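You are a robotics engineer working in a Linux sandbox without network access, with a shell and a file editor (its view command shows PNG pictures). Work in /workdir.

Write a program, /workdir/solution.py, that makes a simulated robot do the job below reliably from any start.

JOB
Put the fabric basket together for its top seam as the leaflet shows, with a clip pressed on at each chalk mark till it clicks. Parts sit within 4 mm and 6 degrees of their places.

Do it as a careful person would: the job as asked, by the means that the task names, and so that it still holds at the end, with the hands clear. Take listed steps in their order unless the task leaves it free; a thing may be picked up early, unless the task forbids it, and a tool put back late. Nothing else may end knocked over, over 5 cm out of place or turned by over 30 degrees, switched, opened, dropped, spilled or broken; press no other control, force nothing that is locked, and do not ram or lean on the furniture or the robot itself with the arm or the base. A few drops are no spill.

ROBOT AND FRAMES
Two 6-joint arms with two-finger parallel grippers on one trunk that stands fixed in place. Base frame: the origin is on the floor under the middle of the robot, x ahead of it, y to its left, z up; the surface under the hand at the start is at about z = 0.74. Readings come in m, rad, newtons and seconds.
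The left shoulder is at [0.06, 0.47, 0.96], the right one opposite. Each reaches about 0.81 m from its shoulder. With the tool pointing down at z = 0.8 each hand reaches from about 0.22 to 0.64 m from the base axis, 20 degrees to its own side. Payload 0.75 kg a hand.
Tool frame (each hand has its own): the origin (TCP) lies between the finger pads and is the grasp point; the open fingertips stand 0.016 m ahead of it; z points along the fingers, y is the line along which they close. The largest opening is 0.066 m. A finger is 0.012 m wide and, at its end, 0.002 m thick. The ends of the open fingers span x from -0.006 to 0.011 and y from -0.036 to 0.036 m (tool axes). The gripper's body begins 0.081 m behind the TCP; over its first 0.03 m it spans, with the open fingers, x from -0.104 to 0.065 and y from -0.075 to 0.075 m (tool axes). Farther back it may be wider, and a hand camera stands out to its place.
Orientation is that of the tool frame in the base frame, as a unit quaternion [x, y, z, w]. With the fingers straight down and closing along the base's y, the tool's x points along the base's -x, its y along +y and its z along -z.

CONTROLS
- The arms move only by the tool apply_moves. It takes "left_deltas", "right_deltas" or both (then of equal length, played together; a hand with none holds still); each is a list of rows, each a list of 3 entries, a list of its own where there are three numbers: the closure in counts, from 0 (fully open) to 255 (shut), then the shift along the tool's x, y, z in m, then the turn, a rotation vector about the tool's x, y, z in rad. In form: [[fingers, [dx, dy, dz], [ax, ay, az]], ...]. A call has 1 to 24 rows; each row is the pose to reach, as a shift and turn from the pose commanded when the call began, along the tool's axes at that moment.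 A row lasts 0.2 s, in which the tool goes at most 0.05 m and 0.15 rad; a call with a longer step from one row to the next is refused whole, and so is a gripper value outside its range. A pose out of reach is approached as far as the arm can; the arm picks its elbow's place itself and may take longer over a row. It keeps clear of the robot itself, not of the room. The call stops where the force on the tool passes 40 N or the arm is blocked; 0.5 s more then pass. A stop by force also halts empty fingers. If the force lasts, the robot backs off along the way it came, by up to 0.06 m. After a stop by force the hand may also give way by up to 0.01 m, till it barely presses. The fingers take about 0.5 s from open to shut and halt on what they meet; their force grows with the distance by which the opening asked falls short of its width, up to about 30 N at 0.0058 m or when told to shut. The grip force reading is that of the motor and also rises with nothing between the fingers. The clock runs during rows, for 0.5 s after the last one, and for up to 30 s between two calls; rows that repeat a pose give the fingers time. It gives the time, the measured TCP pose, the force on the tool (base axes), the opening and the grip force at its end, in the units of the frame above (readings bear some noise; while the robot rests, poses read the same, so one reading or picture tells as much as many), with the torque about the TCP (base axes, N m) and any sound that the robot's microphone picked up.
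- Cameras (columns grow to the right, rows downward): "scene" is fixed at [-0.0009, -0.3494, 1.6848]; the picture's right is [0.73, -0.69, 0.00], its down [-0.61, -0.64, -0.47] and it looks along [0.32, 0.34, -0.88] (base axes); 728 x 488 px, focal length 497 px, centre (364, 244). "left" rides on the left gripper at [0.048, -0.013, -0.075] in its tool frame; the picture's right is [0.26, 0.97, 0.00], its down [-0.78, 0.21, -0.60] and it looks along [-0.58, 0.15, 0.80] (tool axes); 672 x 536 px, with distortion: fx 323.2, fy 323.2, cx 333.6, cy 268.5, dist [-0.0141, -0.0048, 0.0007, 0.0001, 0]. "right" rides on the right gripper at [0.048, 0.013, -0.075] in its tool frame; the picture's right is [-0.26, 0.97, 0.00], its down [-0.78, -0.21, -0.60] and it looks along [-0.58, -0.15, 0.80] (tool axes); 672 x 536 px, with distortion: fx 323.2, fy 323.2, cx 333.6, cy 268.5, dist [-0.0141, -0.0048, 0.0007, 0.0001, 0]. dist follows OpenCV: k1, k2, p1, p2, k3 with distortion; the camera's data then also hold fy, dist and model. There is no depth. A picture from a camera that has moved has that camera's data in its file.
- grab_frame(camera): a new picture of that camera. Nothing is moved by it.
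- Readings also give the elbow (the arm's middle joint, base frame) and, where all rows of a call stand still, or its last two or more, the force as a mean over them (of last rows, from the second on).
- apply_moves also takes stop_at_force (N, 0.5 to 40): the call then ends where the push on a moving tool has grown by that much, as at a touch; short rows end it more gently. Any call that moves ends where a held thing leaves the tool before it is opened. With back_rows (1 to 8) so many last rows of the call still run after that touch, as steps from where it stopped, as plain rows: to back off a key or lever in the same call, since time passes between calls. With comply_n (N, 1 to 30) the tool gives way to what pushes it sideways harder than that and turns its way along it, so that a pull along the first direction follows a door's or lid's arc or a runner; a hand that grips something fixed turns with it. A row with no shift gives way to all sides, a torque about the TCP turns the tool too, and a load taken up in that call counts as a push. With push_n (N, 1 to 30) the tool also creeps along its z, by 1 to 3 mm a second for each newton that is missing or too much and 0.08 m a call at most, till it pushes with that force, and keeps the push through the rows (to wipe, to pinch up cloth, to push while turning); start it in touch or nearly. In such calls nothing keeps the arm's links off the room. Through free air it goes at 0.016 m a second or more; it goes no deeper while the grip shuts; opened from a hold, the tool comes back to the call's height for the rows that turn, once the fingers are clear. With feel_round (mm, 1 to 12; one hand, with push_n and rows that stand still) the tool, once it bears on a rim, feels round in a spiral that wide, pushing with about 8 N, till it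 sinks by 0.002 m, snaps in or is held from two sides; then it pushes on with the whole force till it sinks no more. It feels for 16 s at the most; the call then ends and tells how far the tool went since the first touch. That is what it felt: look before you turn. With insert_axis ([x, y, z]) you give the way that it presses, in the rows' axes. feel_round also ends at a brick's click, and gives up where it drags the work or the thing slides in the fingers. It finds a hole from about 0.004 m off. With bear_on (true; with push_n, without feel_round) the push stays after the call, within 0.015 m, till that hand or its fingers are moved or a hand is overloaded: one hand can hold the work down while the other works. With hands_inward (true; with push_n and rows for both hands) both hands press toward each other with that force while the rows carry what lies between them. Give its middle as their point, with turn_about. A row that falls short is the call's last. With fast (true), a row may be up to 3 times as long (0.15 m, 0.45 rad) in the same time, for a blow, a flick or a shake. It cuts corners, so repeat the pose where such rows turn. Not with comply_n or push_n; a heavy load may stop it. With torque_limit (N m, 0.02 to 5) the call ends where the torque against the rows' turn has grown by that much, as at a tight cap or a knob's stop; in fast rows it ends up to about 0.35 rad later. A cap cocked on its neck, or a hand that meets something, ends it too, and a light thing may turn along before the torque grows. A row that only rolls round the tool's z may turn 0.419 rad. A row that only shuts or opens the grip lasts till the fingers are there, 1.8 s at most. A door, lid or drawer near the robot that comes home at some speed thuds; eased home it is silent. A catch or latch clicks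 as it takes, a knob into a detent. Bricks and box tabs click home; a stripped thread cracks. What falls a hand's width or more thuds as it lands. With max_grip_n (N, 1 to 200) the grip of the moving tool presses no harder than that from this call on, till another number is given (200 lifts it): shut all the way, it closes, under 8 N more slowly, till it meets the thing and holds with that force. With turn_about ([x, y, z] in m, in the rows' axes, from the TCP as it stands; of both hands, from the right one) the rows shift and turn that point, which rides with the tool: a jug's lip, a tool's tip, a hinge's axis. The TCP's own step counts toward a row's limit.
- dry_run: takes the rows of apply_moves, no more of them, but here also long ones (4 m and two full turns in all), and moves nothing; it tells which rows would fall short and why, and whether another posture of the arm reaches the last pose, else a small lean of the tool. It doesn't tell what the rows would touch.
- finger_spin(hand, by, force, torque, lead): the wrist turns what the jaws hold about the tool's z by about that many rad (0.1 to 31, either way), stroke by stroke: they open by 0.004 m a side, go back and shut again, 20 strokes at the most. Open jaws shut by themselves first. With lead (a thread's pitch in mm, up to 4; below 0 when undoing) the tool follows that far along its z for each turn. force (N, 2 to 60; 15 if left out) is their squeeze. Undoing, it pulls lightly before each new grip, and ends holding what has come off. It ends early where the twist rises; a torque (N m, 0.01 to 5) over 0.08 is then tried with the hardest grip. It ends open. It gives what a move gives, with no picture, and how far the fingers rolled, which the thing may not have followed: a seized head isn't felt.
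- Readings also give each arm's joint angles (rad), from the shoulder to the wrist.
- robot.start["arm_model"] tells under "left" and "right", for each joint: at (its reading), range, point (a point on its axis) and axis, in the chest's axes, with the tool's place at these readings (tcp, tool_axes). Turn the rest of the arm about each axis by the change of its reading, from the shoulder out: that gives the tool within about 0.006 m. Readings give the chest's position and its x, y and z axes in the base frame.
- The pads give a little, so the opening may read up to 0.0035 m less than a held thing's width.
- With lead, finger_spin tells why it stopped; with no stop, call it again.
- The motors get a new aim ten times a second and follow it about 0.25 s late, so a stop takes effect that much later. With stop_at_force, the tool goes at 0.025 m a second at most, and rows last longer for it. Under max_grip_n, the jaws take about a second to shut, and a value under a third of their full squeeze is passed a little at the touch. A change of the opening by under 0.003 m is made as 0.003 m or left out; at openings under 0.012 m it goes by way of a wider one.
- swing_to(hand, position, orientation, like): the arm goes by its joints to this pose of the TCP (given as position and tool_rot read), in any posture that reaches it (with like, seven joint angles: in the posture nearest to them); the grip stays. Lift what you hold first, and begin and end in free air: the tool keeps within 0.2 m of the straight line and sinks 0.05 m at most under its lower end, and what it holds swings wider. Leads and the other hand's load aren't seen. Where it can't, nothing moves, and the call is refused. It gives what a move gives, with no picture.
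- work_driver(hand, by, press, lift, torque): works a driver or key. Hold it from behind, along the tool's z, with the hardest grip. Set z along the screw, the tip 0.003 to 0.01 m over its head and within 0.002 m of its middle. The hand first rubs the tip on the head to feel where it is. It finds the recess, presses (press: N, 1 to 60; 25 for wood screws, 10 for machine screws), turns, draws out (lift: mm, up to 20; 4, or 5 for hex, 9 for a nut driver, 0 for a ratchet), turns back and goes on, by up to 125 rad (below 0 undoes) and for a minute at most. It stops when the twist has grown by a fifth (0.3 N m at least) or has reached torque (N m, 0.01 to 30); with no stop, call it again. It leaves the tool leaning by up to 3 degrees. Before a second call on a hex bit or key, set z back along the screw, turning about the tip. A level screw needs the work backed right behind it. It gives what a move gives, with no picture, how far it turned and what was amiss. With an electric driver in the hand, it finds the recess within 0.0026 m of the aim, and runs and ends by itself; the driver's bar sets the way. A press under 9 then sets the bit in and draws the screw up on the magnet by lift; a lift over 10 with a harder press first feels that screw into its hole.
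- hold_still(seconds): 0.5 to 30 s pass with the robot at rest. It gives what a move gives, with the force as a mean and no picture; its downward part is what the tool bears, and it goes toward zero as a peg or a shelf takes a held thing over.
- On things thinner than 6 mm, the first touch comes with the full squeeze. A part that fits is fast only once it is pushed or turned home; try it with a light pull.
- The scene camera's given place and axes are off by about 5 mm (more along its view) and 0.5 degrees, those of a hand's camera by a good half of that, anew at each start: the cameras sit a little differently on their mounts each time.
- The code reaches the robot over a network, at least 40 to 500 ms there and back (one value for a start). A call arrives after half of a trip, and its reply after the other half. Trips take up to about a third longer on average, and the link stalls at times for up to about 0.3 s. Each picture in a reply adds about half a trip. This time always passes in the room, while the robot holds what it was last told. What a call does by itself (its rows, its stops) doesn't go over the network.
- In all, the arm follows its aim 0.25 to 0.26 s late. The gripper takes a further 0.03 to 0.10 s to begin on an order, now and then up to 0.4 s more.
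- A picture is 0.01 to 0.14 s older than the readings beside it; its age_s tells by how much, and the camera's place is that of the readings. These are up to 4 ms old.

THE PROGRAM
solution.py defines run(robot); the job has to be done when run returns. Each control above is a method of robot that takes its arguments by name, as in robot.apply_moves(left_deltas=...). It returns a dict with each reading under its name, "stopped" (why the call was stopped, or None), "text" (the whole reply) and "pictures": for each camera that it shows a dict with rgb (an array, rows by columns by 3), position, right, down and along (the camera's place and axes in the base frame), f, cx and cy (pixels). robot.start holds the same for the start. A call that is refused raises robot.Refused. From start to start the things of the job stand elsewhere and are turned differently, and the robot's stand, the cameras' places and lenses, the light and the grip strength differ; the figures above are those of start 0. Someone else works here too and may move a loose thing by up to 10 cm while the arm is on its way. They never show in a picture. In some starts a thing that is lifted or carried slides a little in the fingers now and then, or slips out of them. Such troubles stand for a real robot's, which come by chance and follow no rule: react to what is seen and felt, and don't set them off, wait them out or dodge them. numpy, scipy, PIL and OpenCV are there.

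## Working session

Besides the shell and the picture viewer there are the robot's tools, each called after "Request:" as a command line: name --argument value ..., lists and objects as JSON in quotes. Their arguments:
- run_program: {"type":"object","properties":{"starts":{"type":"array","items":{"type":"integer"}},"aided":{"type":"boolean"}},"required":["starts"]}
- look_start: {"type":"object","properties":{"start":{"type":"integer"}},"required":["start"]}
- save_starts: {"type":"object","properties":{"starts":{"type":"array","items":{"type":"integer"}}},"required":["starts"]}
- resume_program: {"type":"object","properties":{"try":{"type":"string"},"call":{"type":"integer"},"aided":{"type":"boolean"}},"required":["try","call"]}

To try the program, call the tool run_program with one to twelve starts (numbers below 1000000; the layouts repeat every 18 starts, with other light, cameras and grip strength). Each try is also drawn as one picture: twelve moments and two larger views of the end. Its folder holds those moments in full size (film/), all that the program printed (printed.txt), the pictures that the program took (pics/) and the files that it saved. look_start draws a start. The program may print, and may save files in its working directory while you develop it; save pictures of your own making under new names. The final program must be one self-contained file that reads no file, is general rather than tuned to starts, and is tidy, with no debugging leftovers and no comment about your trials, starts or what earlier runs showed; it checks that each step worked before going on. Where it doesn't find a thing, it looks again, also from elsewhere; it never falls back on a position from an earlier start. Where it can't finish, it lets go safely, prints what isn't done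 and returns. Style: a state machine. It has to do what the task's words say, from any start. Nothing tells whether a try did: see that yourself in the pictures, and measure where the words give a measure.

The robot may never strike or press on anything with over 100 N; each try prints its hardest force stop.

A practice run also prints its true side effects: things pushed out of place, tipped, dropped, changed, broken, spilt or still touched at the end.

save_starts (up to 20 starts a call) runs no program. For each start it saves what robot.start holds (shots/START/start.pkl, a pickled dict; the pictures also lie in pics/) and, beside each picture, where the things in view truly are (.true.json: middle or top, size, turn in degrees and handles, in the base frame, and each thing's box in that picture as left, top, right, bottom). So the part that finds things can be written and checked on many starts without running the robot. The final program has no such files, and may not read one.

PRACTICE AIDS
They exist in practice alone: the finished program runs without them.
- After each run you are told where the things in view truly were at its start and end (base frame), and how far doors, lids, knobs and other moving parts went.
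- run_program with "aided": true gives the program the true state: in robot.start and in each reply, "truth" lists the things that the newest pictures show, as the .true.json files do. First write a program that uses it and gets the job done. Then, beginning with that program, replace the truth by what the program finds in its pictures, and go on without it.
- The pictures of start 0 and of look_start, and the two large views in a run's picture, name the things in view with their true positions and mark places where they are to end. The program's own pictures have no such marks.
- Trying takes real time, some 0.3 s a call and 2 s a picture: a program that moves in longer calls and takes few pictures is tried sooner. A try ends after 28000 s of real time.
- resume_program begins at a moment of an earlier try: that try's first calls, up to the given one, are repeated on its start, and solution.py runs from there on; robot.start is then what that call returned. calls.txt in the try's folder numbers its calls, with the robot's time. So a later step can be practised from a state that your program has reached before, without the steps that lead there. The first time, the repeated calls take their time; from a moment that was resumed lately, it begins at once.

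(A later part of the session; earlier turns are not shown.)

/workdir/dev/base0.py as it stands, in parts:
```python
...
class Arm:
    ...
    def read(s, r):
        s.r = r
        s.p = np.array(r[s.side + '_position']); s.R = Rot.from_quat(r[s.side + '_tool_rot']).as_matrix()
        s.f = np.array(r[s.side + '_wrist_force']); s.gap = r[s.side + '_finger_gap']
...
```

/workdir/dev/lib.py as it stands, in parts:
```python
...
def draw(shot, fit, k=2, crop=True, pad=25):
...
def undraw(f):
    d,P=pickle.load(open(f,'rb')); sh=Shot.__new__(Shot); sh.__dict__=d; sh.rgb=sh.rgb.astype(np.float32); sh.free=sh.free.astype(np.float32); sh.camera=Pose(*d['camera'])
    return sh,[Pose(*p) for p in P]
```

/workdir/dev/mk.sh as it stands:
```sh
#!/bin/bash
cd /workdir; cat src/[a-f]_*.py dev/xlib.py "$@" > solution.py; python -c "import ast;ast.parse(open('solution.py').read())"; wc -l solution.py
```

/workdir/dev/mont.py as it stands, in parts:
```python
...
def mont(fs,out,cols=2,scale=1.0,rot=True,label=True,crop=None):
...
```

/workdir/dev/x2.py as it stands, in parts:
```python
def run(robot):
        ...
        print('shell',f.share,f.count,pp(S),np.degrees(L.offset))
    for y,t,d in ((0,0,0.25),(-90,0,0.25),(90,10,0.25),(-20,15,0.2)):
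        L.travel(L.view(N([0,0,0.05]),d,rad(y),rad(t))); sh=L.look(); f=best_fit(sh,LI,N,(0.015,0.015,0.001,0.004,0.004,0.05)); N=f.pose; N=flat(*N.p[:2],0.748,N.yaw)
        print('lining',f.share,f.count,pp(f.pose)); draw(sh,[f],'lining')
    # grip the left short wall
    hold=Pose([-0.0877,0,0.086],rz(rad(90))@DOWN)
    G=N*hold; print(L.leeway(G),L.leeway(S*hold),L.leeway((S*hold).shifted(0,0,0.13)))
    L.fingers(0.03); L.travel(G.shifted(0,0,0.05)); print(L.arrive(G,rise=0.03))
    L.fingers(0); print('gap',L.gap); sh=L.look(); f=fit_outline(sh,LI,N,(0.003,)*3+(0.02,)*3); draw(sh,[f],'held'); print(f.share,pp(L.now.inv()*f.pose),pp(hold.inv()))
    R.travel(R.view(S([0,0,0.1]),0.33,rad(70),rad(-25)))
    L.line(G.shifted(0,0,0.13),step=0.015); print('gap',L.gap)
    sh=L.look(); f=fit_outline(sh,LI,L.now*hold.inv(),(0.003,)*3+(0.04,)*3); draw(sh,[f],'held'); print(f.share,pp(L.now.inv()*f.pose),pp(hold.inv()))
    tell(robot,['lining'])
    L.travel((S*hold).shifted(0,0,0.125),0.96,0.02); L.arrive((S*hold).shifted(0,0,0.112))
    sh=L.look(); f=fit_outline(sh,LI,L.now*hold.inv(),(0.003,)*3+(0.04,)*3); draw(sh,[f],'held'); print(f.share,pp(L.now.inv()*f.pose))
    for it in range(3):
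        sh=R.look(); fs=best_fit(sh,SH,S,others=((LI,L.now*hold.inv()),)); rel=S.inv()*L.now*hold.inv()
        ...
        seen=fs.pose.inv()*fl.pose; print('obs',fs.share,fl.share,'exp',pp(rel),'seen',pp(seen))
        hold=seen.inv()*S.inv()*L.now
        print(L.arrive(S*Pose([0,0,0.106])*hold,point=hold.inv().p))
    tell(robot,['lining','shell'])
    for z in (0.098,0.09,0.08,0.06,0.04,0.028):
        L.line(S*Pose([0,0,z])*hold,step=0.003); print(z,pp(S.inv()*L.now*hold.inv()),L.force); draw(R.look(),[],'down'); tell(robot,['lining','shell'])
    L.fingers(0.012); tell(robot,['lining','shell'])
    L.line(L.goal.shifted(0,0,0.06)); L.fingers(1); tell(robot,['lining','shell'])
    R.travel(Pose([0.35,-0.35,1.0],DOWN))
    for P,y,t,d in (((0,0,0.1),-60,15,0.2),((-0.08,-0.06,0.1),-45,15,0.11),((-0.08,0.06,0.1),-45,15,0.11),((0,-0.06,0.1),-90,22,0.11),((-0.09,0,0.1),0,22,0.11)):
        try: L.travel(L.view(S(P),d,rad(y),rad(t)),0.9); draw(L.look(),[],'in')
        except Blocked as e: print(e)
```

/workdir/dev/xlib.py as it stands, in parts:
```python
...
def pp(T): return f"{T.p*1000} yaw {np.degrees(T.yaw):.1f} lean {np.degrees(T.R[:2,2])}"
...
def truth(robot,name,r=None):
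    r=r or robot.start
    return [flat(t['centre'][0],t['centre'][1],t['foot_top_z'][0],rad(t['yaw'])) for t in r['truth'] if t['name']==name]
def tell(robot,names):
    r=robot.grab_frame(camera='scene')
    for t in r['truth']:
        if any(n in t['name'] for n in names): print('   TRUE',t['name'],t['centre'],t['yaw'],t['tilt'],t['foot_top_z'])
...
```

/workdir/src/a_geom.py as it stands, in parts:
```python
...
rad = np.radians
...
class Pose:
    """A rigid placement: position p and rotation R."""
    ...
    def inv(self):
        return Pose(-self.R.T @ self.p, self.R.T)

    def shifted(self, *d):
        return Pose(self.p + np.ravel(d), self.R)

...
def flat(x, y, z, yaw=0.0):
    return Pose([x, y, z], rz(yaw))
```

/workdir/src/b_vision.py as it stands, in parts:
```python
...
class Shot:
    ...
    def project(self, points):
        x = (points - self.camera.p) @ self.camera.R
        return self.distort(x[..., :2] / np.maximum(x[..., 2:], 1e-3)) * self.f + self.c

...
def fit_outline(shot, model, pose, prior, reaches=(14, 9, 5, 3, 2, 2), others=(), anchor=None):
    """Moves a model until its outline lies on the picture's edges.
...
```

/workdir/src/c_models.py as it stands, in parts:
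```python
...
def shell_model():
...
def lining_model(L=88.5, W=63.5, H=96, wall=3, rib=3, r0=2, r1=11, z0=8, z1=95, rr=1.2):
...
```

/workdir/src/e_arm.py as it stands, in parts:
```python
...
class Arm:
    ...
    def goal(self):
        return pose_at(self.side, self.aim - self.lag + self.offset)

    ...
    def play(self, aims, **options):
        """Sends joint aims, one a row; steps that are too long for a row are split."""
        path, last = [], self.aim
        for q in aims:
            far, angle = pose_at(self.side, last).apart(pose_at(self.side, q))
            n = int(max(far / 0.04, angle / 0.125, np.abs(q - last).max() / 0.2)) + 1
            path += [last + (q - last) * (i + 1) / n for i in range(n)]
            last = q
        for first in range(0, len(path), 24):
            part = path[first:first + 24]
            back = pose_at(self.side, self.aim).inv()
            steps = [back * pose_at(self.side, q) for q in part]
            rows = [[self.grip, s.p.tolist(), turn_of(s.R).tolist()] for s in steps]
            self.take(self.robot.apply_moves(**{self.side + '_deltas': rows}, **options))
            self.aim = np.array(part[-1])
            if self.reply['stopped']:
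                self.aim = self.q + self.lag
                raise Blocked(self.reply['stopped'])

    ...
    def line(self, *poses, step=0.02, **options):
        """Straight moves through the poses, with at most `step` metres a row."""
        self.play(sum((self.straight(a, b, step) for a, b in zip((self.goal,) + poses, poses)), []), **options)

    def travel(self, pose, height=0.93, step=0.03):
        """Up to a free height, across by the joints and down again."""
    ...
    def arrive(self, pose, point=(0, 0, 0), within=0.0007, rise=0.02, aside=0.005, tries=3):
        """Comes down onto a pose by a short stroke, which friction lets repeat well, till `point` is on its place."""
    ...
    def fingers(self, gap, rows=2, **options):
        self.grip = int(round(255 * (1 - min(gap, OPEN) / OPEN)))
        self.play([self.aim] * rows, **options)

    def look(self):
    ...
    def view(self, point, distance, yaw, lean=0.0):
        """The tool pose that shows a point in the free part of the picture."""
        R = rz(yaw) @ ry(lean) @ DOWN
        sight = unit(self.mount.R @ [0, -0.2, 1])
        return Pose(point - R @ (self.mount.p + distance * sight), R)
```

View /workdir/v/a.png

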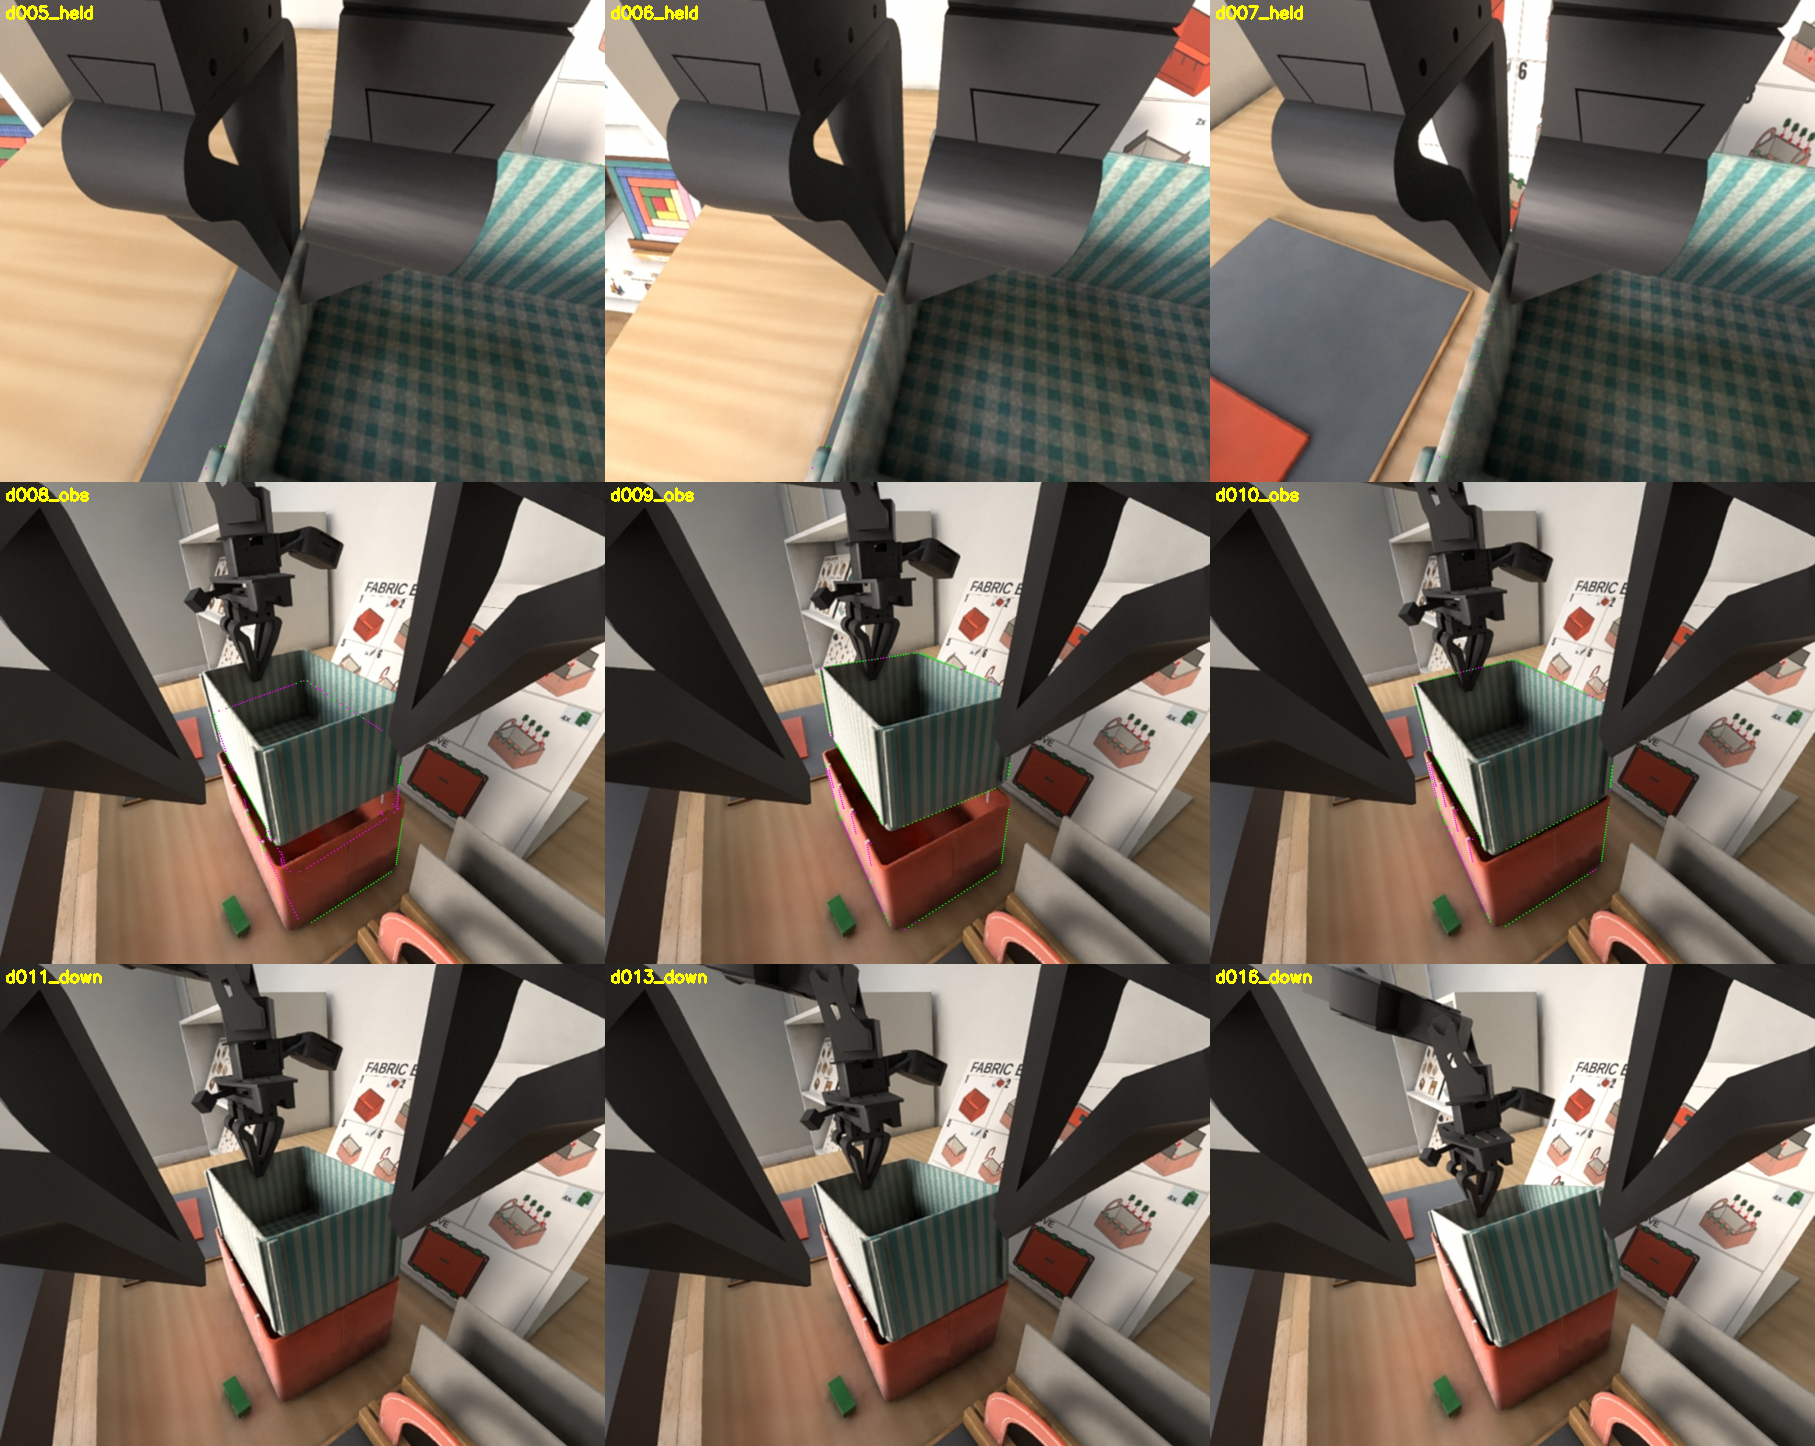

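```bash
cd /workdir; sed -i 's/self.aim = self.q + self.lag/self.aim = self.q.copy()/' src/e_arm.py; python - <<'E'
s=open('dev/x2.py').read()
a=s.index("    L.fingers(0); print('gap'"); b=s.index("    R.travel(Pose([0.35,-0.35")
s=s[:a]+'''    L.fingers(0); sh=L.look(); hold=N.inv()*L.now; print(pp(hold))
    R.travel(R.view(S([0.095,-0.07,0.1]),0.17,rad(70),rad(-30)))
    L.line(G.shifted(0,0,0.13),step=0.015)
    L.travel((S*hold).shifted(0,0,0.125),0.96,0.02)
    for dx,dy,dyaw in ((0,0,0),(0,1.5,0),(0,-1.5,0),(1.5,0,0),(-1.5,0,0),(0,0,1),(2,2,0),(0,0,0)):
        T=S*flat(dx/1000,dy/1000,0,rad(dyaw))
        print('---',dx,dy,dyaw,L.arrive(T*Pose([0,0,0.106])*hold,point=hold.inv().p),pp(S.inv()*L.now*hold.inv()))
        if dx==dy==dyaw==0: draw(R.look(),[],'hover')
        tell(robot,['lining','shell'])
        L.line(T*Pose([0,0,0.08])*hold,step=0.003); print(pp(S.inv()*L.now*hold.inv()),L.force); draw(R.look(),[],'down'); tell(robot,['lining','shell'])
        P=L.now*hold.inv(); S=flat(*P.p[:2],0.74,P.yaw)
        L.line(S*Pose([0,0,0.13])*hold,step=0.006)
    L.arrive(S*Pose([0,0,0.106])*hold,point=hold.inv().p); L.line(S*Pose([0,0,0.028])*hold,step=0.004);  tell(robot,['lining','shell'])
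    L.fingers(0.025); tell(robot,['lining','shell'])
    L.line(L.goal.shifted(0,0,0.06)); L.fingers(1); tell(robot,['lining','shell'])
'''+s[b:]
open('dev/x3.py','w').write(s)
E
dev/mk.sh dev/x3.py
```

```text
661 solution.py
```

Request:
run_program --starts '[0]' --aided true

```text
start 0: the program crashed; ended at 150 s after 90 calls; force stops 1, the hardest at 40 N; side effects: basket lining is still touched; picture: runs/011_start0/film.png
truly, at the start (base frame, m): basket shell middle [0.435, 0.065, 0.79], turned -92.0 degrees; striped lining middle [0.47, 0.367, 0.796], turned -99.0 degrees; base pad middle [0.322, 0.39, 0.765], turned -99.0 degrees; long stiffener middle [0.523, -0.148, 0.794], turned -90.0 degrees; short stiffener middle [0.522, -0.3, 0.777], turned -90.0 degrees; basket handle middle [0.419, -0.138, 0.8], turned -90.0 degrees; long stiffener middle [0.473, -0.148, 0.794], turned -90.0 degrees; short stiffener middle [0.472, -0.3, 0.777], turned -90.0 degrees; basket handle middle [0.419, -0.282, 0.8], turned -90.0 degrees; binding clip middle [0.325, 0.012, 0.749], turned -173.0 degrees; binding clip middle [0.335, -0.157, 0.764], turned 87.0 degrees; binding clip middle [0.359, -0.24, 0.769], turned -90.0 degrees; binding clip middle [0.367, -0.354, 0.764], turned 47.0 degrees; binding clip middle [0.245, -0.09, 0.756], turned -21.0 degrees; binding clip middle [0.25, -0.223, 0.756], turned 94.0 degrees; binding clip middle [0.279, -0.244, 0.764], turned -5.0 degrees
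truly, at the end (base frame, m): basket shell middle [0.451, 0.062, 0.811], turned -88.0 degrees; striped lining middle [0.529, 0.07, 0.895], turned -88.0 degrees; base pad middle [0.322, 0.39, 0.765], turned -99.0 degrees; long stiffener middle [0.523, -0.148, 0.794], turned -90.0 degrees; short stiffener middle [0.522, -0.3, 0.777], turned -90.0 degrees; basket handle middle [0.419, -0.138, 0.8], turned -90.0 degrees; long stiffener middle [0.473, -0.148, 0.794], turned -90.0 degrees; short stiffener middle [0.472, -0.3, 0.777], turned -90.0 degrees; basket handle middle [0.419, -0.282, 0.8], turned -90.0 degrees; binding clip middle [0.325, 0.012, 0.749], turned -173.0 degrees; binding clip middle [0.335, -0.157, 0.764], turned 87.0 degrees; binding clip middle [0.245, -0.09, 0.756], turned -21.0 degrees; binding clip middle [0.25, -0.223, 0.756], turned 94.0 degrees; binding clip middle [0.279, -0.244, 0.764], turned -5.0 degrees; basket leaflet middle [0.688, 0.102, 0.873], turned -90.0 degrees; basket parts board middle [0.407, -0.21, 0.756], turned -90.0 degrees
4] -92.0 11 [0.833, 0.955]
[-1.95  6.73 91.63] yaw 0.4 lean [-0.36 -1.13] [ 2.7  0.2 14.5]
   TRUE basket shell [0.429, 0.066, 0.794] -90.0 3 [0.74, 0.847]
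   TRUE striped lining [0.464, 0.065, 0.882] -92.0 13 [0.82, 0.944]
--- 0 0 1 0.000722169443793349 [ -0.51   0.17 105.51] yaw 0.9 lean [0.18 0.16]
   TRUE basket shell [0.426, 0.069, 0.79] -90.0 0 [0.74, 0.84]
   TRUE striped lining [0.466, 0.066, 0.896] -90.0 12 [0.834, 0.957]
[-0.34  9.28 93.22] yaw 1.4 lean [-0.58 -1.25] [ 3.6 -1.4 16.3]
   TRUE basket shell [0.429, 0.065, 0.795] -89.0 5 [0.74, 0.851]
   TRUE striped lining [0.474, 0.065, 0.884] -90.0 13 [0.821, 0.947]
--- 2 2 0 0.0004356804857303091 [  1.57   1.97 105.96] yaw 0.0 lean [0.06 0.03]
   TRUE basket shell [0.425, 0.066, 0.79] -89.0 0 [0.74, 0.84]
   TRUE striped lining [0.477, 0.063, 0.896] -90.0 12 [0.835, 0.958]
[ 1.82 11.53 95.49] yaw 0.3 lean [-0.84 -1.59] [ 4.5 -0.8 17.3]
   TRUE basket shell [0.431, 0.062, 0.796] -89.0 5 [0.74, 0.852]
   TRUE striped lining [0.485, 0.063, 0.887] -90.0 14 [0.822, 0.952]
--- 0 0 0 0.0014341388894824967 [ -0.81  -0.82 106.85] yaw -0.0 lean [0.29 0.25]
   TRUE basket shell [0.426, 0.067, 0.79] -88.0 0 [0.74, 0.84]
   TRUE striped lining [0.486, 0.064, 0.897] -90.0 12 [0.835, 0.959]
[-0.32  8.65 97.68] yaw 0.2 lean [-0.74 -1.49] [ 4.7 -1.4 18. ]
   TRUE basket shell [0.431, 0.062, 0.795] -88.0 4 [0.74, 0.85]
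   TRUE striped lining [0.494, 0.064, 0.89] -90.0 14 [0.825, 0.955]
Traceback (most recent call last):
  File "solution.py", line 655, in run
    L.arrive(S*Pose([0,0,0.106])*hold,point=hold.inv().p); L.line(S*Pose([0,0,0.028])*hold,step=0.004);  tell(robot,['lining','shell'])
                                                           ~~~~~~^^^^^^^^^^^^^^^^^^^^^^^^^^^^^^^^^^^^^
  File "solution.py", line 518, in line
    self.play(sum((self.straight(a, b, step) for a, b in zip((self.goal,) + poses, poses)), []), **options)
    ~~~~~~~~~^^^^^^^^^^^^^^^^^^^^^^^^^^^^^^^^^^^^^^^^^^^^^^^^^^^^^^^^^^^^^^^^^^^^^^^^^^^^^^^^^^^^^^^^^^^^^^
  File "solution.py", line 504, in play
    raise Blocked(self.reply['stopped'])
<run_path>.Blocked: stopped in row 18 (left hand): the force on the tool passed its limit at 40 N (the readings are from after the stop); the commanded pose is now the measured one
```

```bash
cd /workdir; R=runs/011_start0; sed -n 9,34p $R/printed.txt | cut -c1-200; ls $R/*.jpg | tr '\n' ' '; python dev/mont.py $R/d00[5-7]*.jpg $R/d008*.jpg -c 2 -s 0.65
```

```text
0.6842680218389359 0.5017761940785341 0.6316174326740447
0.000936416934189055
[-87.64   0.77  86.11] yaw -90.0 lean [0.01 0.12]
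--- 0 0 0 0.0011259277384148326 [ -0.3   -0.22 104.94] yaw 0.0 lean [0.04 0.02]
   TRUE basket shell [0.435, 0.065, 0.79] -92.0 0 [0.74, 0.84]
   TRUE striped lining [0.434, 0.067, 0.894] -92.0 1 [0.844, 0.943]
[ 1.03  0.4  80.26] yaw 0.1 lean [-0.05 -0.22] [ 1.6 -1.6  2.8]
   TRUE basket shell [0.435, 0.065, 0.79] -92.0 0 [0.74, 0.84]
   TRUE striped lining [0.434, 0.065, 0.869] -92.0 1 [0.82, 0.918]
--- 0 1.5 0 0.0006610961833239899 [  0.14   1.83 106.55] yaw -0.1 lean [-0.04 -0.18]
   TRUE basket shell [0.429, 0.068, 0.79] -93.0 0 [0.74, 0.84]
   TRUE striped lining [0.437, 0.066, 0.895] -92.0 0 [0.846, 0.943]
[-2.03 11.19 97.64] yaw 0.3 lean [-0.91 -1.49] [ 0.3  2.2 19.3]
   TRUE basket shell [0.433, 0.067, 0.795] -93.0 4 [0.74, 0.851]
   TRUE striped lining [0.445, 0.067, 0.89] -92.0 4 [0.834, 0.946]
--- 0 -1.5 0 0.0007505955030476673 [  0.12  -1.09 106.62] yaw 0.0 lean [-0.27  0.02]
   TRUE basket shell [0.429, 0.067, 0.79] -93.0 0 [0.74, 0.84]
   TRUE striped lining [0.446, 0.067, 0.895] -92.0 2 [0.844, 0.946]
[ 1.25  3.34 87.51] yaw 0.1 lean [-0.81 -0.92] [ 1.8 -1.3  7.7]
   TRUE basket shell [0.437, 0.066, 0.8] -93.0 8 [0.74, 0.859]
   TRUE striped lining [0.454, 0.067, 0.876] -92.0 12 [0.816, 0.937]
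--- 1.5 0 0 0.0005075796336261644 [  1.19  -0.27 105.7 ] yaw -0.1 lean [-0.27  0.02]
   TRUE basket shell [0.43, 0.067, 0.79] -93.0 0 [0.74, 0.84]
   TRUE striped lining [0.454, 0.065, 0.895] -92.0 11 [0.835, 0.955]
[ 2.48  3.93 87.6 ] yaw -0.0 lean [-0.7  -0.91] [ 2.1 -0.4 10.5]
   TRUE basket shell [0.433, 0.065, 0.795] -92.0 4 [0.74, 0.85]
runs/011_start0/d001_lining.jpg runs/011_start0/d002_lining.jpg runs/011_start0/d003_lining.jpg runs/011_start0/d004_lining.jpg runs/011_start0/d005_hover.jpg runs/011_start0/d006_down.jpg runs/011_start0/d007_down.jpg runs/011_start0/d008_down.jpg runs/011_start0/d009_down.jpg runs/011_start0/d010_down.jpg runs/011_start0/d011_down.jpg runs/011_start0/d012_down.jpg runs/011_start0/d013_hover.jpg runs/011_start0/d014_down.jpg 
```

View /workdir/v/a.png

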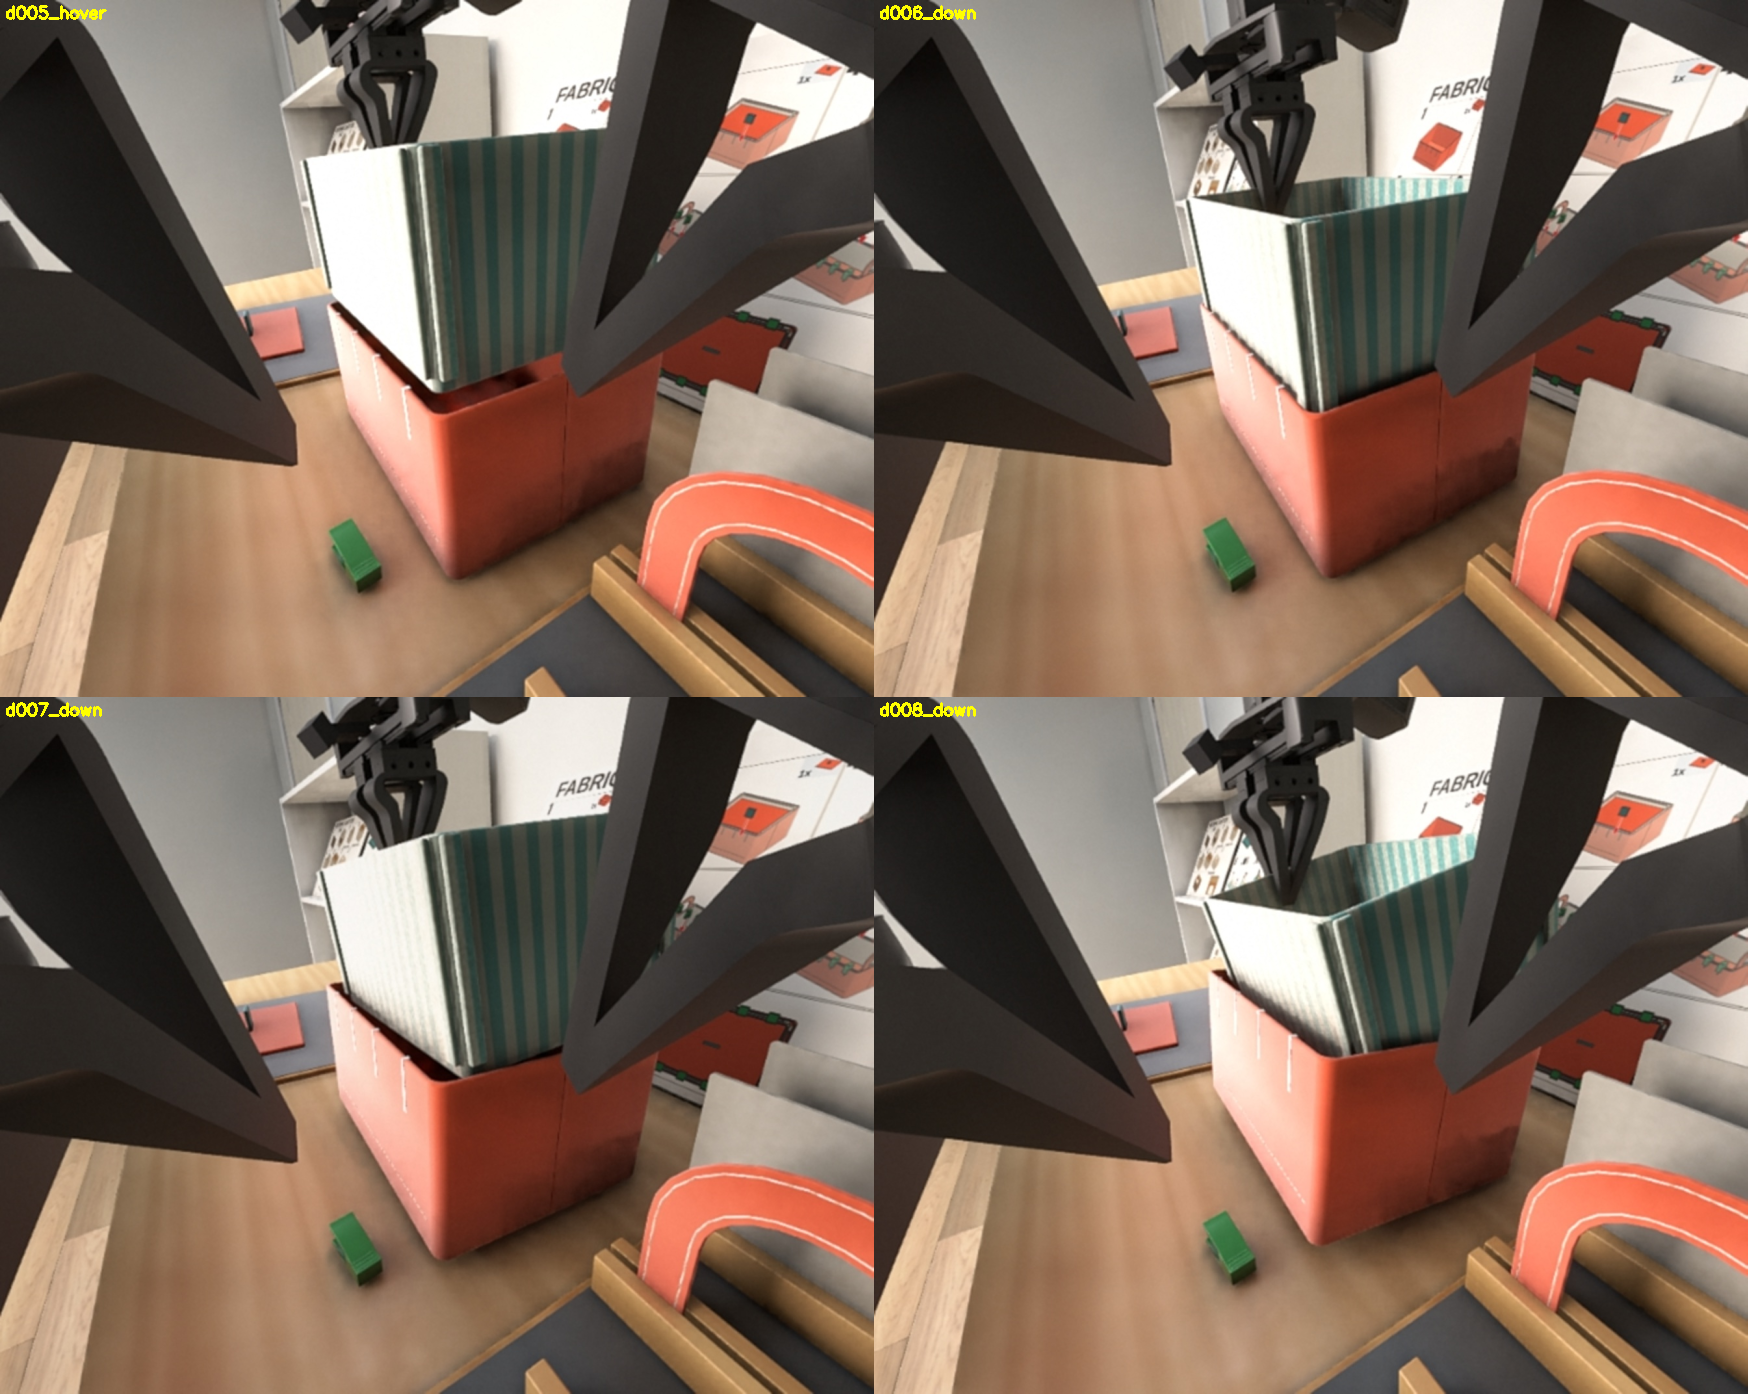

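```bash
cd /workdir; python - <<'E'
s=open('dev/x3.py').read()
a=s.index("    for dx,dy,dyaw in"); b=s.index("    L.fingers(0.025)")
s=s[:a]+'''    def both():
        r=robot.grab_frame(camera='scene'); return truth(robot,'basket shell',r)[0],truth(robot,'striped lining',r)[0]
    S0=S; T0,_=both()
    for dx,dy,dyaw in ((0,2,0),(0,-2,0),(2,0,0),(-2,0,0),(0,0,1),(2,2,0),(-2,-2,0),(0,0,0)):
        T1,_=both(); S=flat(*(S0.p+T1.p-T0.p),S0.yaw+T1.yaw-T0.yaw)
        T=S*flat(dx/1000,dy/1000,0,rad(dyaw))
        L.arrive(T*Pose([0,0,0.106])*hold,point=hold.inv().p)
        a,b=both(); print('---',dx,dy,dyaw,pp(S.inv()*L.now*hold.inv()),'true',(a.inv()*b).p*1000)
        L.line(T*Pose([0,0,0.086])*hold,step=0.002); a2,b=both(); print(pp(S.inv()*L.now*hold.inv()),L.force,'true',(a2.inv()*b).p*1000,'shell moved',(a.inv()*a2).p*1000)
        if dx or dy or dyaw: L.line(S*Pose([0,0,0.13])*hold,step=0.02)
    L.line(S*Pose([0,0,0.028])*hold,step=0.004);  tell(robot,['lining','shell'])
'''+s[b:]
open('dev/x3.py','w').write(s)
E
dev/mk.sh dev/x3.py
```

```text
663 solution.py
```

Request:
run_program --starts '[0]' --aided true

```text
start 0: the program ran to its end; ended at 155 s after 99 calls; force stops 0; side effects: none; picture: runs/012_start0/film.png
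truly, at the start (base frame, m): basket shell middle [0.435, 0.065, 0.79], turned -92.0 degrees; striped lining middle [0.47, 0.367, 0.796], turned -99.0 degrees; base pad middle [0.322, 0.39, 0.765], turned -99.0 degrees; long stiffener middle [0.523, -0.148, 0.794], turned -90.0 degrees; short stiffener middle [0.522, -0.3, 0.777], turned -90.0 degrees; basket handle middle [0.419, -0.138, 0.8], turned -90.0 degrees; long stiffener middle [0.473, -0.148, 0.794], turned -90.0 degrees; short stiffener middle [0.472, -0.3, 0.777], turned -90.0 degrees; basket handle middle [0.419, -0.282, 0.8], turned -90.0 degrees; binding clip middle [0.325, 0.012, 0.749], turned -173.0 degrees; binding clip middle [0.335, -0.157, 0.764], turned 87.0 degrees; binding clip middle [0.359, -0.24, 0.769], turned -90.0 degrees; binding clip middle [0.367, -0.354, 0.764], turned 47.0 degrees; binding clip middle [0.245, -0.09, 0.756], turned -21.0 degrees; binding clip middle [0.25, -0.223, 0.756], turned 94.0 degrees; binding clip middle [0.279, -0.244, 0.764], turned -5.0 degrees
truly, at the end (base frame, m): basket shell middle [0.404, 0.103, 0.79], turned -91.0 degrees; striped lining middle [0.403, 0.103, 0.792], turned -91.0 degrees; base pad middle [0.322, 0.39, 0.765], turned -99.0 degrees; long stiffener middle [0.523, -0.148, 0.794], turned -90.0 degrees; short stiffener middle [0.522, -0.3, 0.777], turned -90.0 degrees; basket handle middle [0.419, -0.138, 0.8], turned -90.0 degrees; long stiffener middle [0.473, -0.148, 0.794], turned -90.0 degrees; short stiffener middle [0.472, -0.3, 0.777], turned -90.0 degrees; basket handle middle [0.419, -0.282, 0.8], turned -90.0 degrees; binding clip middle [0.325, 0.012, 0.749], turned -176.0 degrees; binding clip middle [0.335,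 -0.157, 0.764], turned 87.0 degrees; binding clip middle [0.359, -0.24, 0.769], turned -90.0 degrees; binding clip middle [0.367, -0.354, 0.764], turned 47.0 degrees; binding clip middle [0.245, -0.09, 0.756], turned -21.0 degrees; binding clip middle [0.25, -0.223, 0.756], turned 94.0 degrees; binding clip middle [0.279, -0.244, 0.764], turned -5.0 degrees
1.41 -1.24 -0.46]
lining 0.9551282051282052 149 [475.18 362.53 745.83] yaw -99.0 lean [-0.13  0.08]
lining 0.9294871794871795 145 [474.22 361.2  745.28] yaw -99.3 lean [0.06 0.17]
lining 0.8976377952755905 114 [472.3  363.5  744.95] yaw -99.5 lean [-0.04  0.03]
lining 0.868421052631579 99 [474.54 361.28 745.84] yaw -99.5 lean [0.03 0.09]
0.6849484561303212 0.5004594644191652 0.6305846511589055
0.0003539926885538684
[-87.64   0.25  85.92] yaw -90.0 lean [-0.03  0.14]
--- 0 2 0 [ -0.9    1.3  104.74] yaw -0.0 lean [0.05 0.02] true [ -3.03   0.89 105.  ]
[ 1.74  0.66 86.09] yaw -0.1 lean [-0.05  0.02] [ 1.4 -0.3  1.4] true [ 0.03 -1.   87.  ] shell moved [-0.03  1.    0.  ]
--- 0 -2 0 [  0.22  -1.47 106.75] yaw 0.1 lean [-0.06  0.03] true [ -1.93  -2.07 107.  ]
[ 1.02 -1.1  87.3 ] yaw 0.3 lean [-0.16  0.02] [ 1.5 -1.2  3.3] true [ 0.  0. 88.] shell moved [-0.96 -1.03  0.  ]
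--- 2 0 0 [  2.77   0.84 107.75] yaw -0.1 lean [-0.17  0.02] true [  1.     0.03 108.  ]
[ 3.56  1.29 89.7 ] yaw -0.1 lean [-0.27 -0.11] [-0.3  1.8  4.3] true [ 1.    0.03 90.  ] shell moved [0.96 1.03 0.  ]
--- -2 0 0 [ -1.82   0.3  106.26] yaw 0.0 lean [-0.17  0.01] true [ -4.    -0.14 107.  ]
[ 0.64  0.8  86.99] yaw 0.2 lean [-0.38 -0.12] [ 2.6 -1.7  2. ] true [ 0.  0. 87.] shell moved [-1.   -0.03  0.  ]
--- 0 0 1 [  0.64  -0.08 106.47] yaw 0.9 lean [-0.29  0.02] true [ -0.96  -1.03 106.  ]
[ 1.22  0.21 87.41] yaw 0.9 lean [-0.38 -0.11] [ 1.8 -0.8  2.6] true [ 0.  0. 87.] shell moved [-0.96 -1.03  0.  ]
--- 2 2 0 [  2.48   1.8  105.98] yaw -0.0 lean [-0.28  0.03] true [ -0.02   1.   105.  ]
[ 2.84  2.48 87.02] yaw -0.1 lean [-0.38 -0.1 ] [ 1.4 -0.5  3.2] true [-0.02  1.   86.  ] shell moved [0.98 1.02 0.  ]
--- -2 -2 0 [ -2.1   -2.32 106.61] yaw -0.0 lean [-0.28  0.02] true [ -3.95  -3.07 106.  ]
[-0.16 -1.62 87.14] yaw 0.2 lean [-0.48 -0.34] [ 1.9 -0.3  3.1] true [-1.   -0.02 87.  ] shell moved [-0.96 -2.02  0.  ]
--- 0 0 0 [  0.49  -0.29 105.41] yaw 0.0 lean [-0.39  0.01] true [ -1.98  -1.03 105.  ]
[ 1.64  0.75 86.24] yaw 0.1 lean [-0.48 -0.23] [ 1.4 -0.9  2.7] true [ 0.  0. 86.] shell moved [0. 0. 0.]
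   TRUE basket shell [0.405, 0.09, 0.79] -91.0 0 [0.74, 0.84]
   TRUE striped lining [0.405, 0.09, 0.816] -91.0 1 [0.767, 0.865]
   TRUE basket shell [0.405, 0.099, 0.79] -91.0 0 [0.74, 0.84]
   TRUE striped lining [0.404, 0.1, 0.792] -91.0 0 [0.744, 0.84]
   TRUE basket shell [0.404, 0.103, 0.79] -91.0 0 [0.74, 0.84]
   TRUE striped lining [0.403, 0.103, 0.792] -91.0 0 [0.744, 0.84]
```

```bash
cd /workdir; R=runs/012_start0; ls $R/*_in.jpg; python dev/mont.py $R/*_in.jpg -c 3 -s 0.48
```

```text
runs/012_start0/d005_in.jpg
runs/012_start0/d006_in.jpg
runs/012_start0/d007_in.jpg
runs/012_start0/d008_in.jpg
runs/012_start0/d009_in.jpg
```

View /workdir/v/a.png

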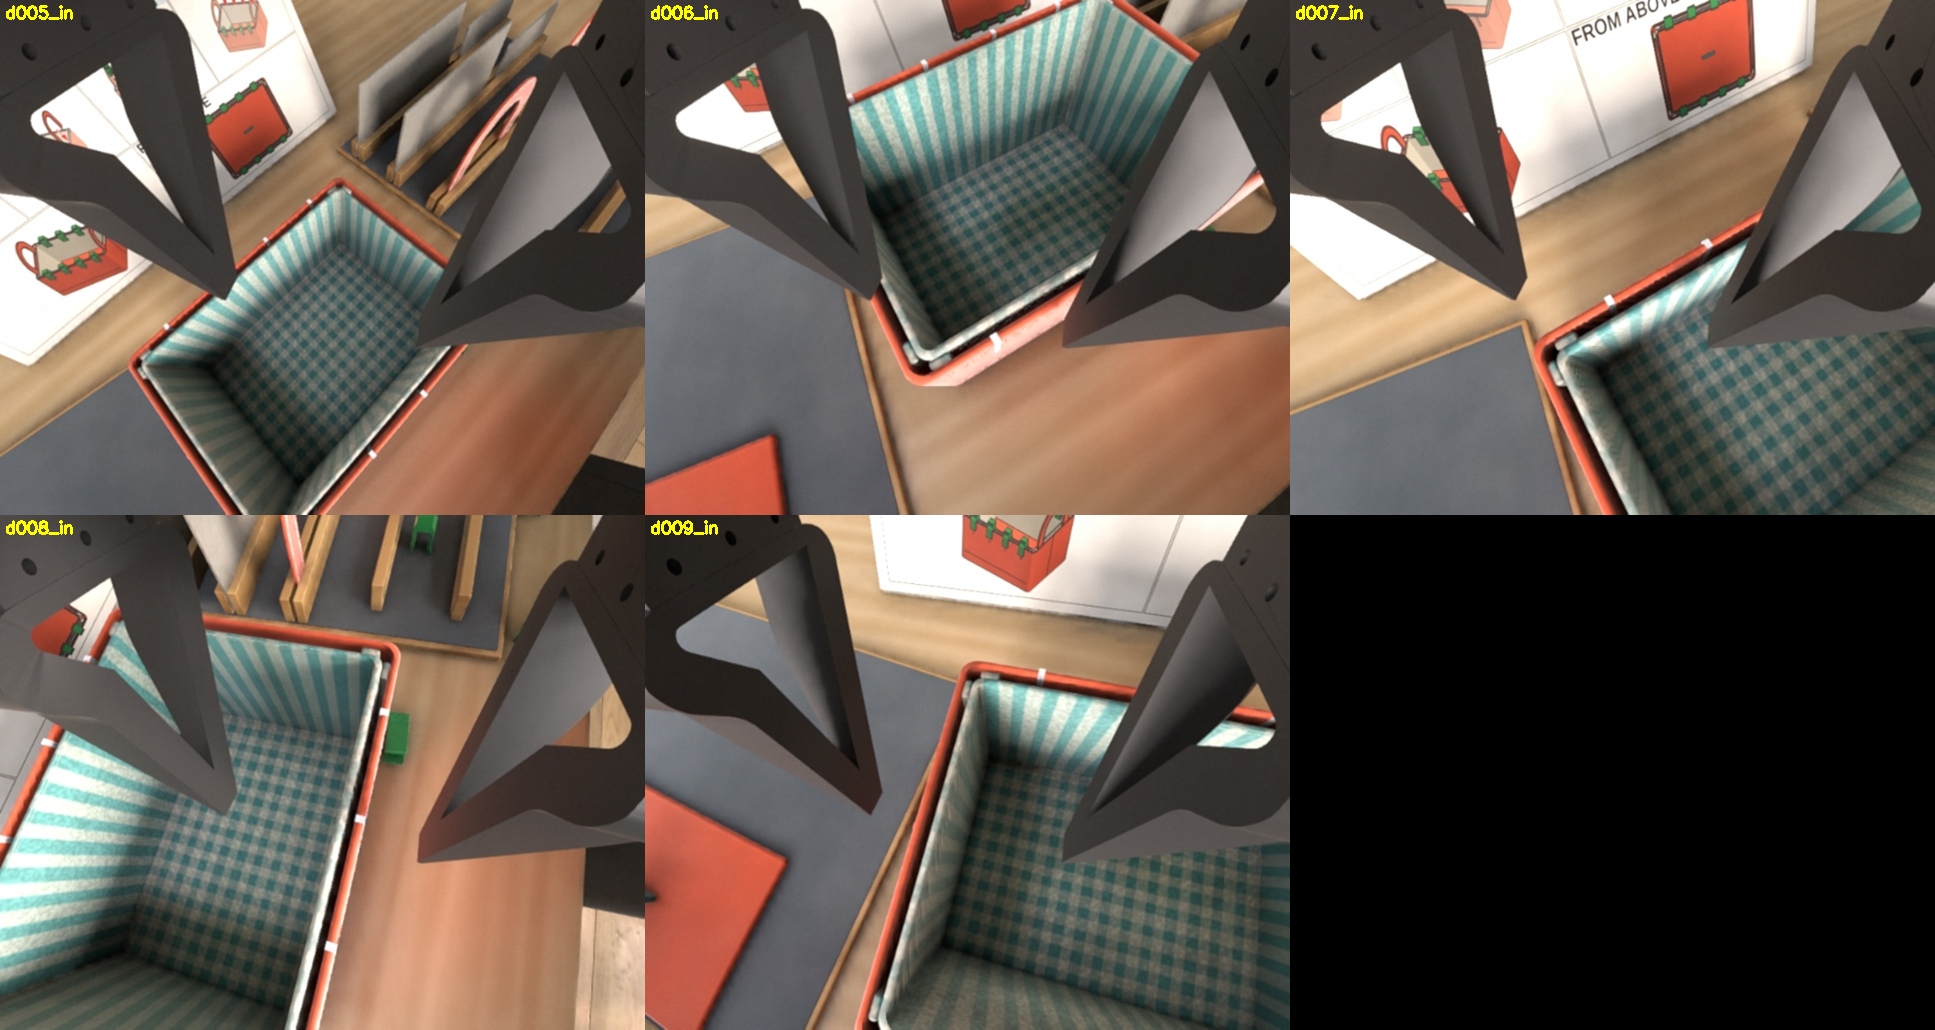

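```bash
cd /workdir; cat >> dev/lib.py <<'E'
def rectify(shot,T,xr,yr,z,k=16,plane='xy',grid=5):
    xs=np.arange(xr[0],xr[1],1/k); ys=np.arange(yr[1],yr[0],-1/k); X,Y=np.meshgrid(xs,ys); Z=np.full_like(X,z)
    P=np.stack({'xy':[X,Y,Z],'xz':[X,Z,Y],'yz':[Z,X,Y]}[plane],-1)/1000
    at=shot.project(T(P)).astype(np.float32)
    im=cv2.remap(shot.rgb[:,:,::-1].astype(np.uint8),at,None,cv2.INTER_CUBIC); im=((im/255.)**0.75*255).astype(np.uint8)
    for x in range(int(np.ceil(xr[0])),int(xr[1])):
        u=int((x-xr[0])*k); cv2.line(im,(u,0),(u,12 if x%grid==0 else 5),(0,255,255))
        if x%grid==0: cv2.putText(im,str(x),(u-10,26),0,0.4,(0,255,255)); 
    for y in range(int(np.ceil(yr[0])),int(yr[1])):
        v=int((yr[1]-y)*k); cv2.line(im,(0,v),(12 if y%grid==0 else 5,v),(0,255,255))
        if y%grid==0: cv2.putText(im,str(y),(14,v+4),0,0.4,(0,255,255))
    for x in range(int(np.ceil(xr[0])),int(xr[1])):
        for y in range(int(np.ceil(yr[0])),int(yr[1])):
            if x%grid==0 and y%grid==0: cv2.circle(im,(int((x-xr[0])*k),int((yr[1]-y)*k)),1,(0,255,255),-1)
    return im
E
cat > dev/t13.py <<'E'
exec(open('/workdir/dev/lib.py').read())
SH,LI=shell_model(),lining_model(89,64,96,2.5,2.7,2,10,7,95,0.8)
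S=flat(0.4065,0.0995,0.74,rad(-92)); ims=[]
for n,reg in (('007',((-100,-58),(45,75))),('006',((-100,-58),(-75,-45))),('008',((58,100),(-75,-45))),('008',((-30,12),(-75,-45))),('009',((-100,-58),(-15,15))),('009',((-100,-58),(45,75)))):
    sh,_=undraw(f'/workdir/runs/012_start0/d{n}_in.pkl'); T=S
    for it in range(2):
        f=fit_outline(sh,SH,T,(0.005,0.005,0.002,0.006,0.006,0.02),others=((LI,T*Pose([0,0,0.004])),),anchor=S); T=f.pose
    print(f.share,f.count,pp(T))
    ims.append(rectify(sh,T,*reg,99.3,14))
mont(ims,'/workdir/v/a.png',3,1.0,False)
E
python dev/t13.py
```

```text
0.9743589743589743 38 [406.42  99.53 740.92] yaw -91.2 lean [-0.04 -0.02]
0.6790123456790124 55 [406.65  99.14 741.18] yaw -91.1 lean [0.09 0.14]
0.5695364238410596 86 [407.81  97.4  738.48] yaw -91.5 lean [0.74 0.01]
0.5695364238410596 86 [407.81  97.4  738.48] yaw -91.5 lean [0.74 0.01]
0.9574468085106383 45 [406.93 100.16 741.08] yaw -90.9 lean [-0.06 -0.03]
0.9574468085106383 45 [406.93 100.16 741.08] yaw -90.9 lean [-0.06 -0.03]
```

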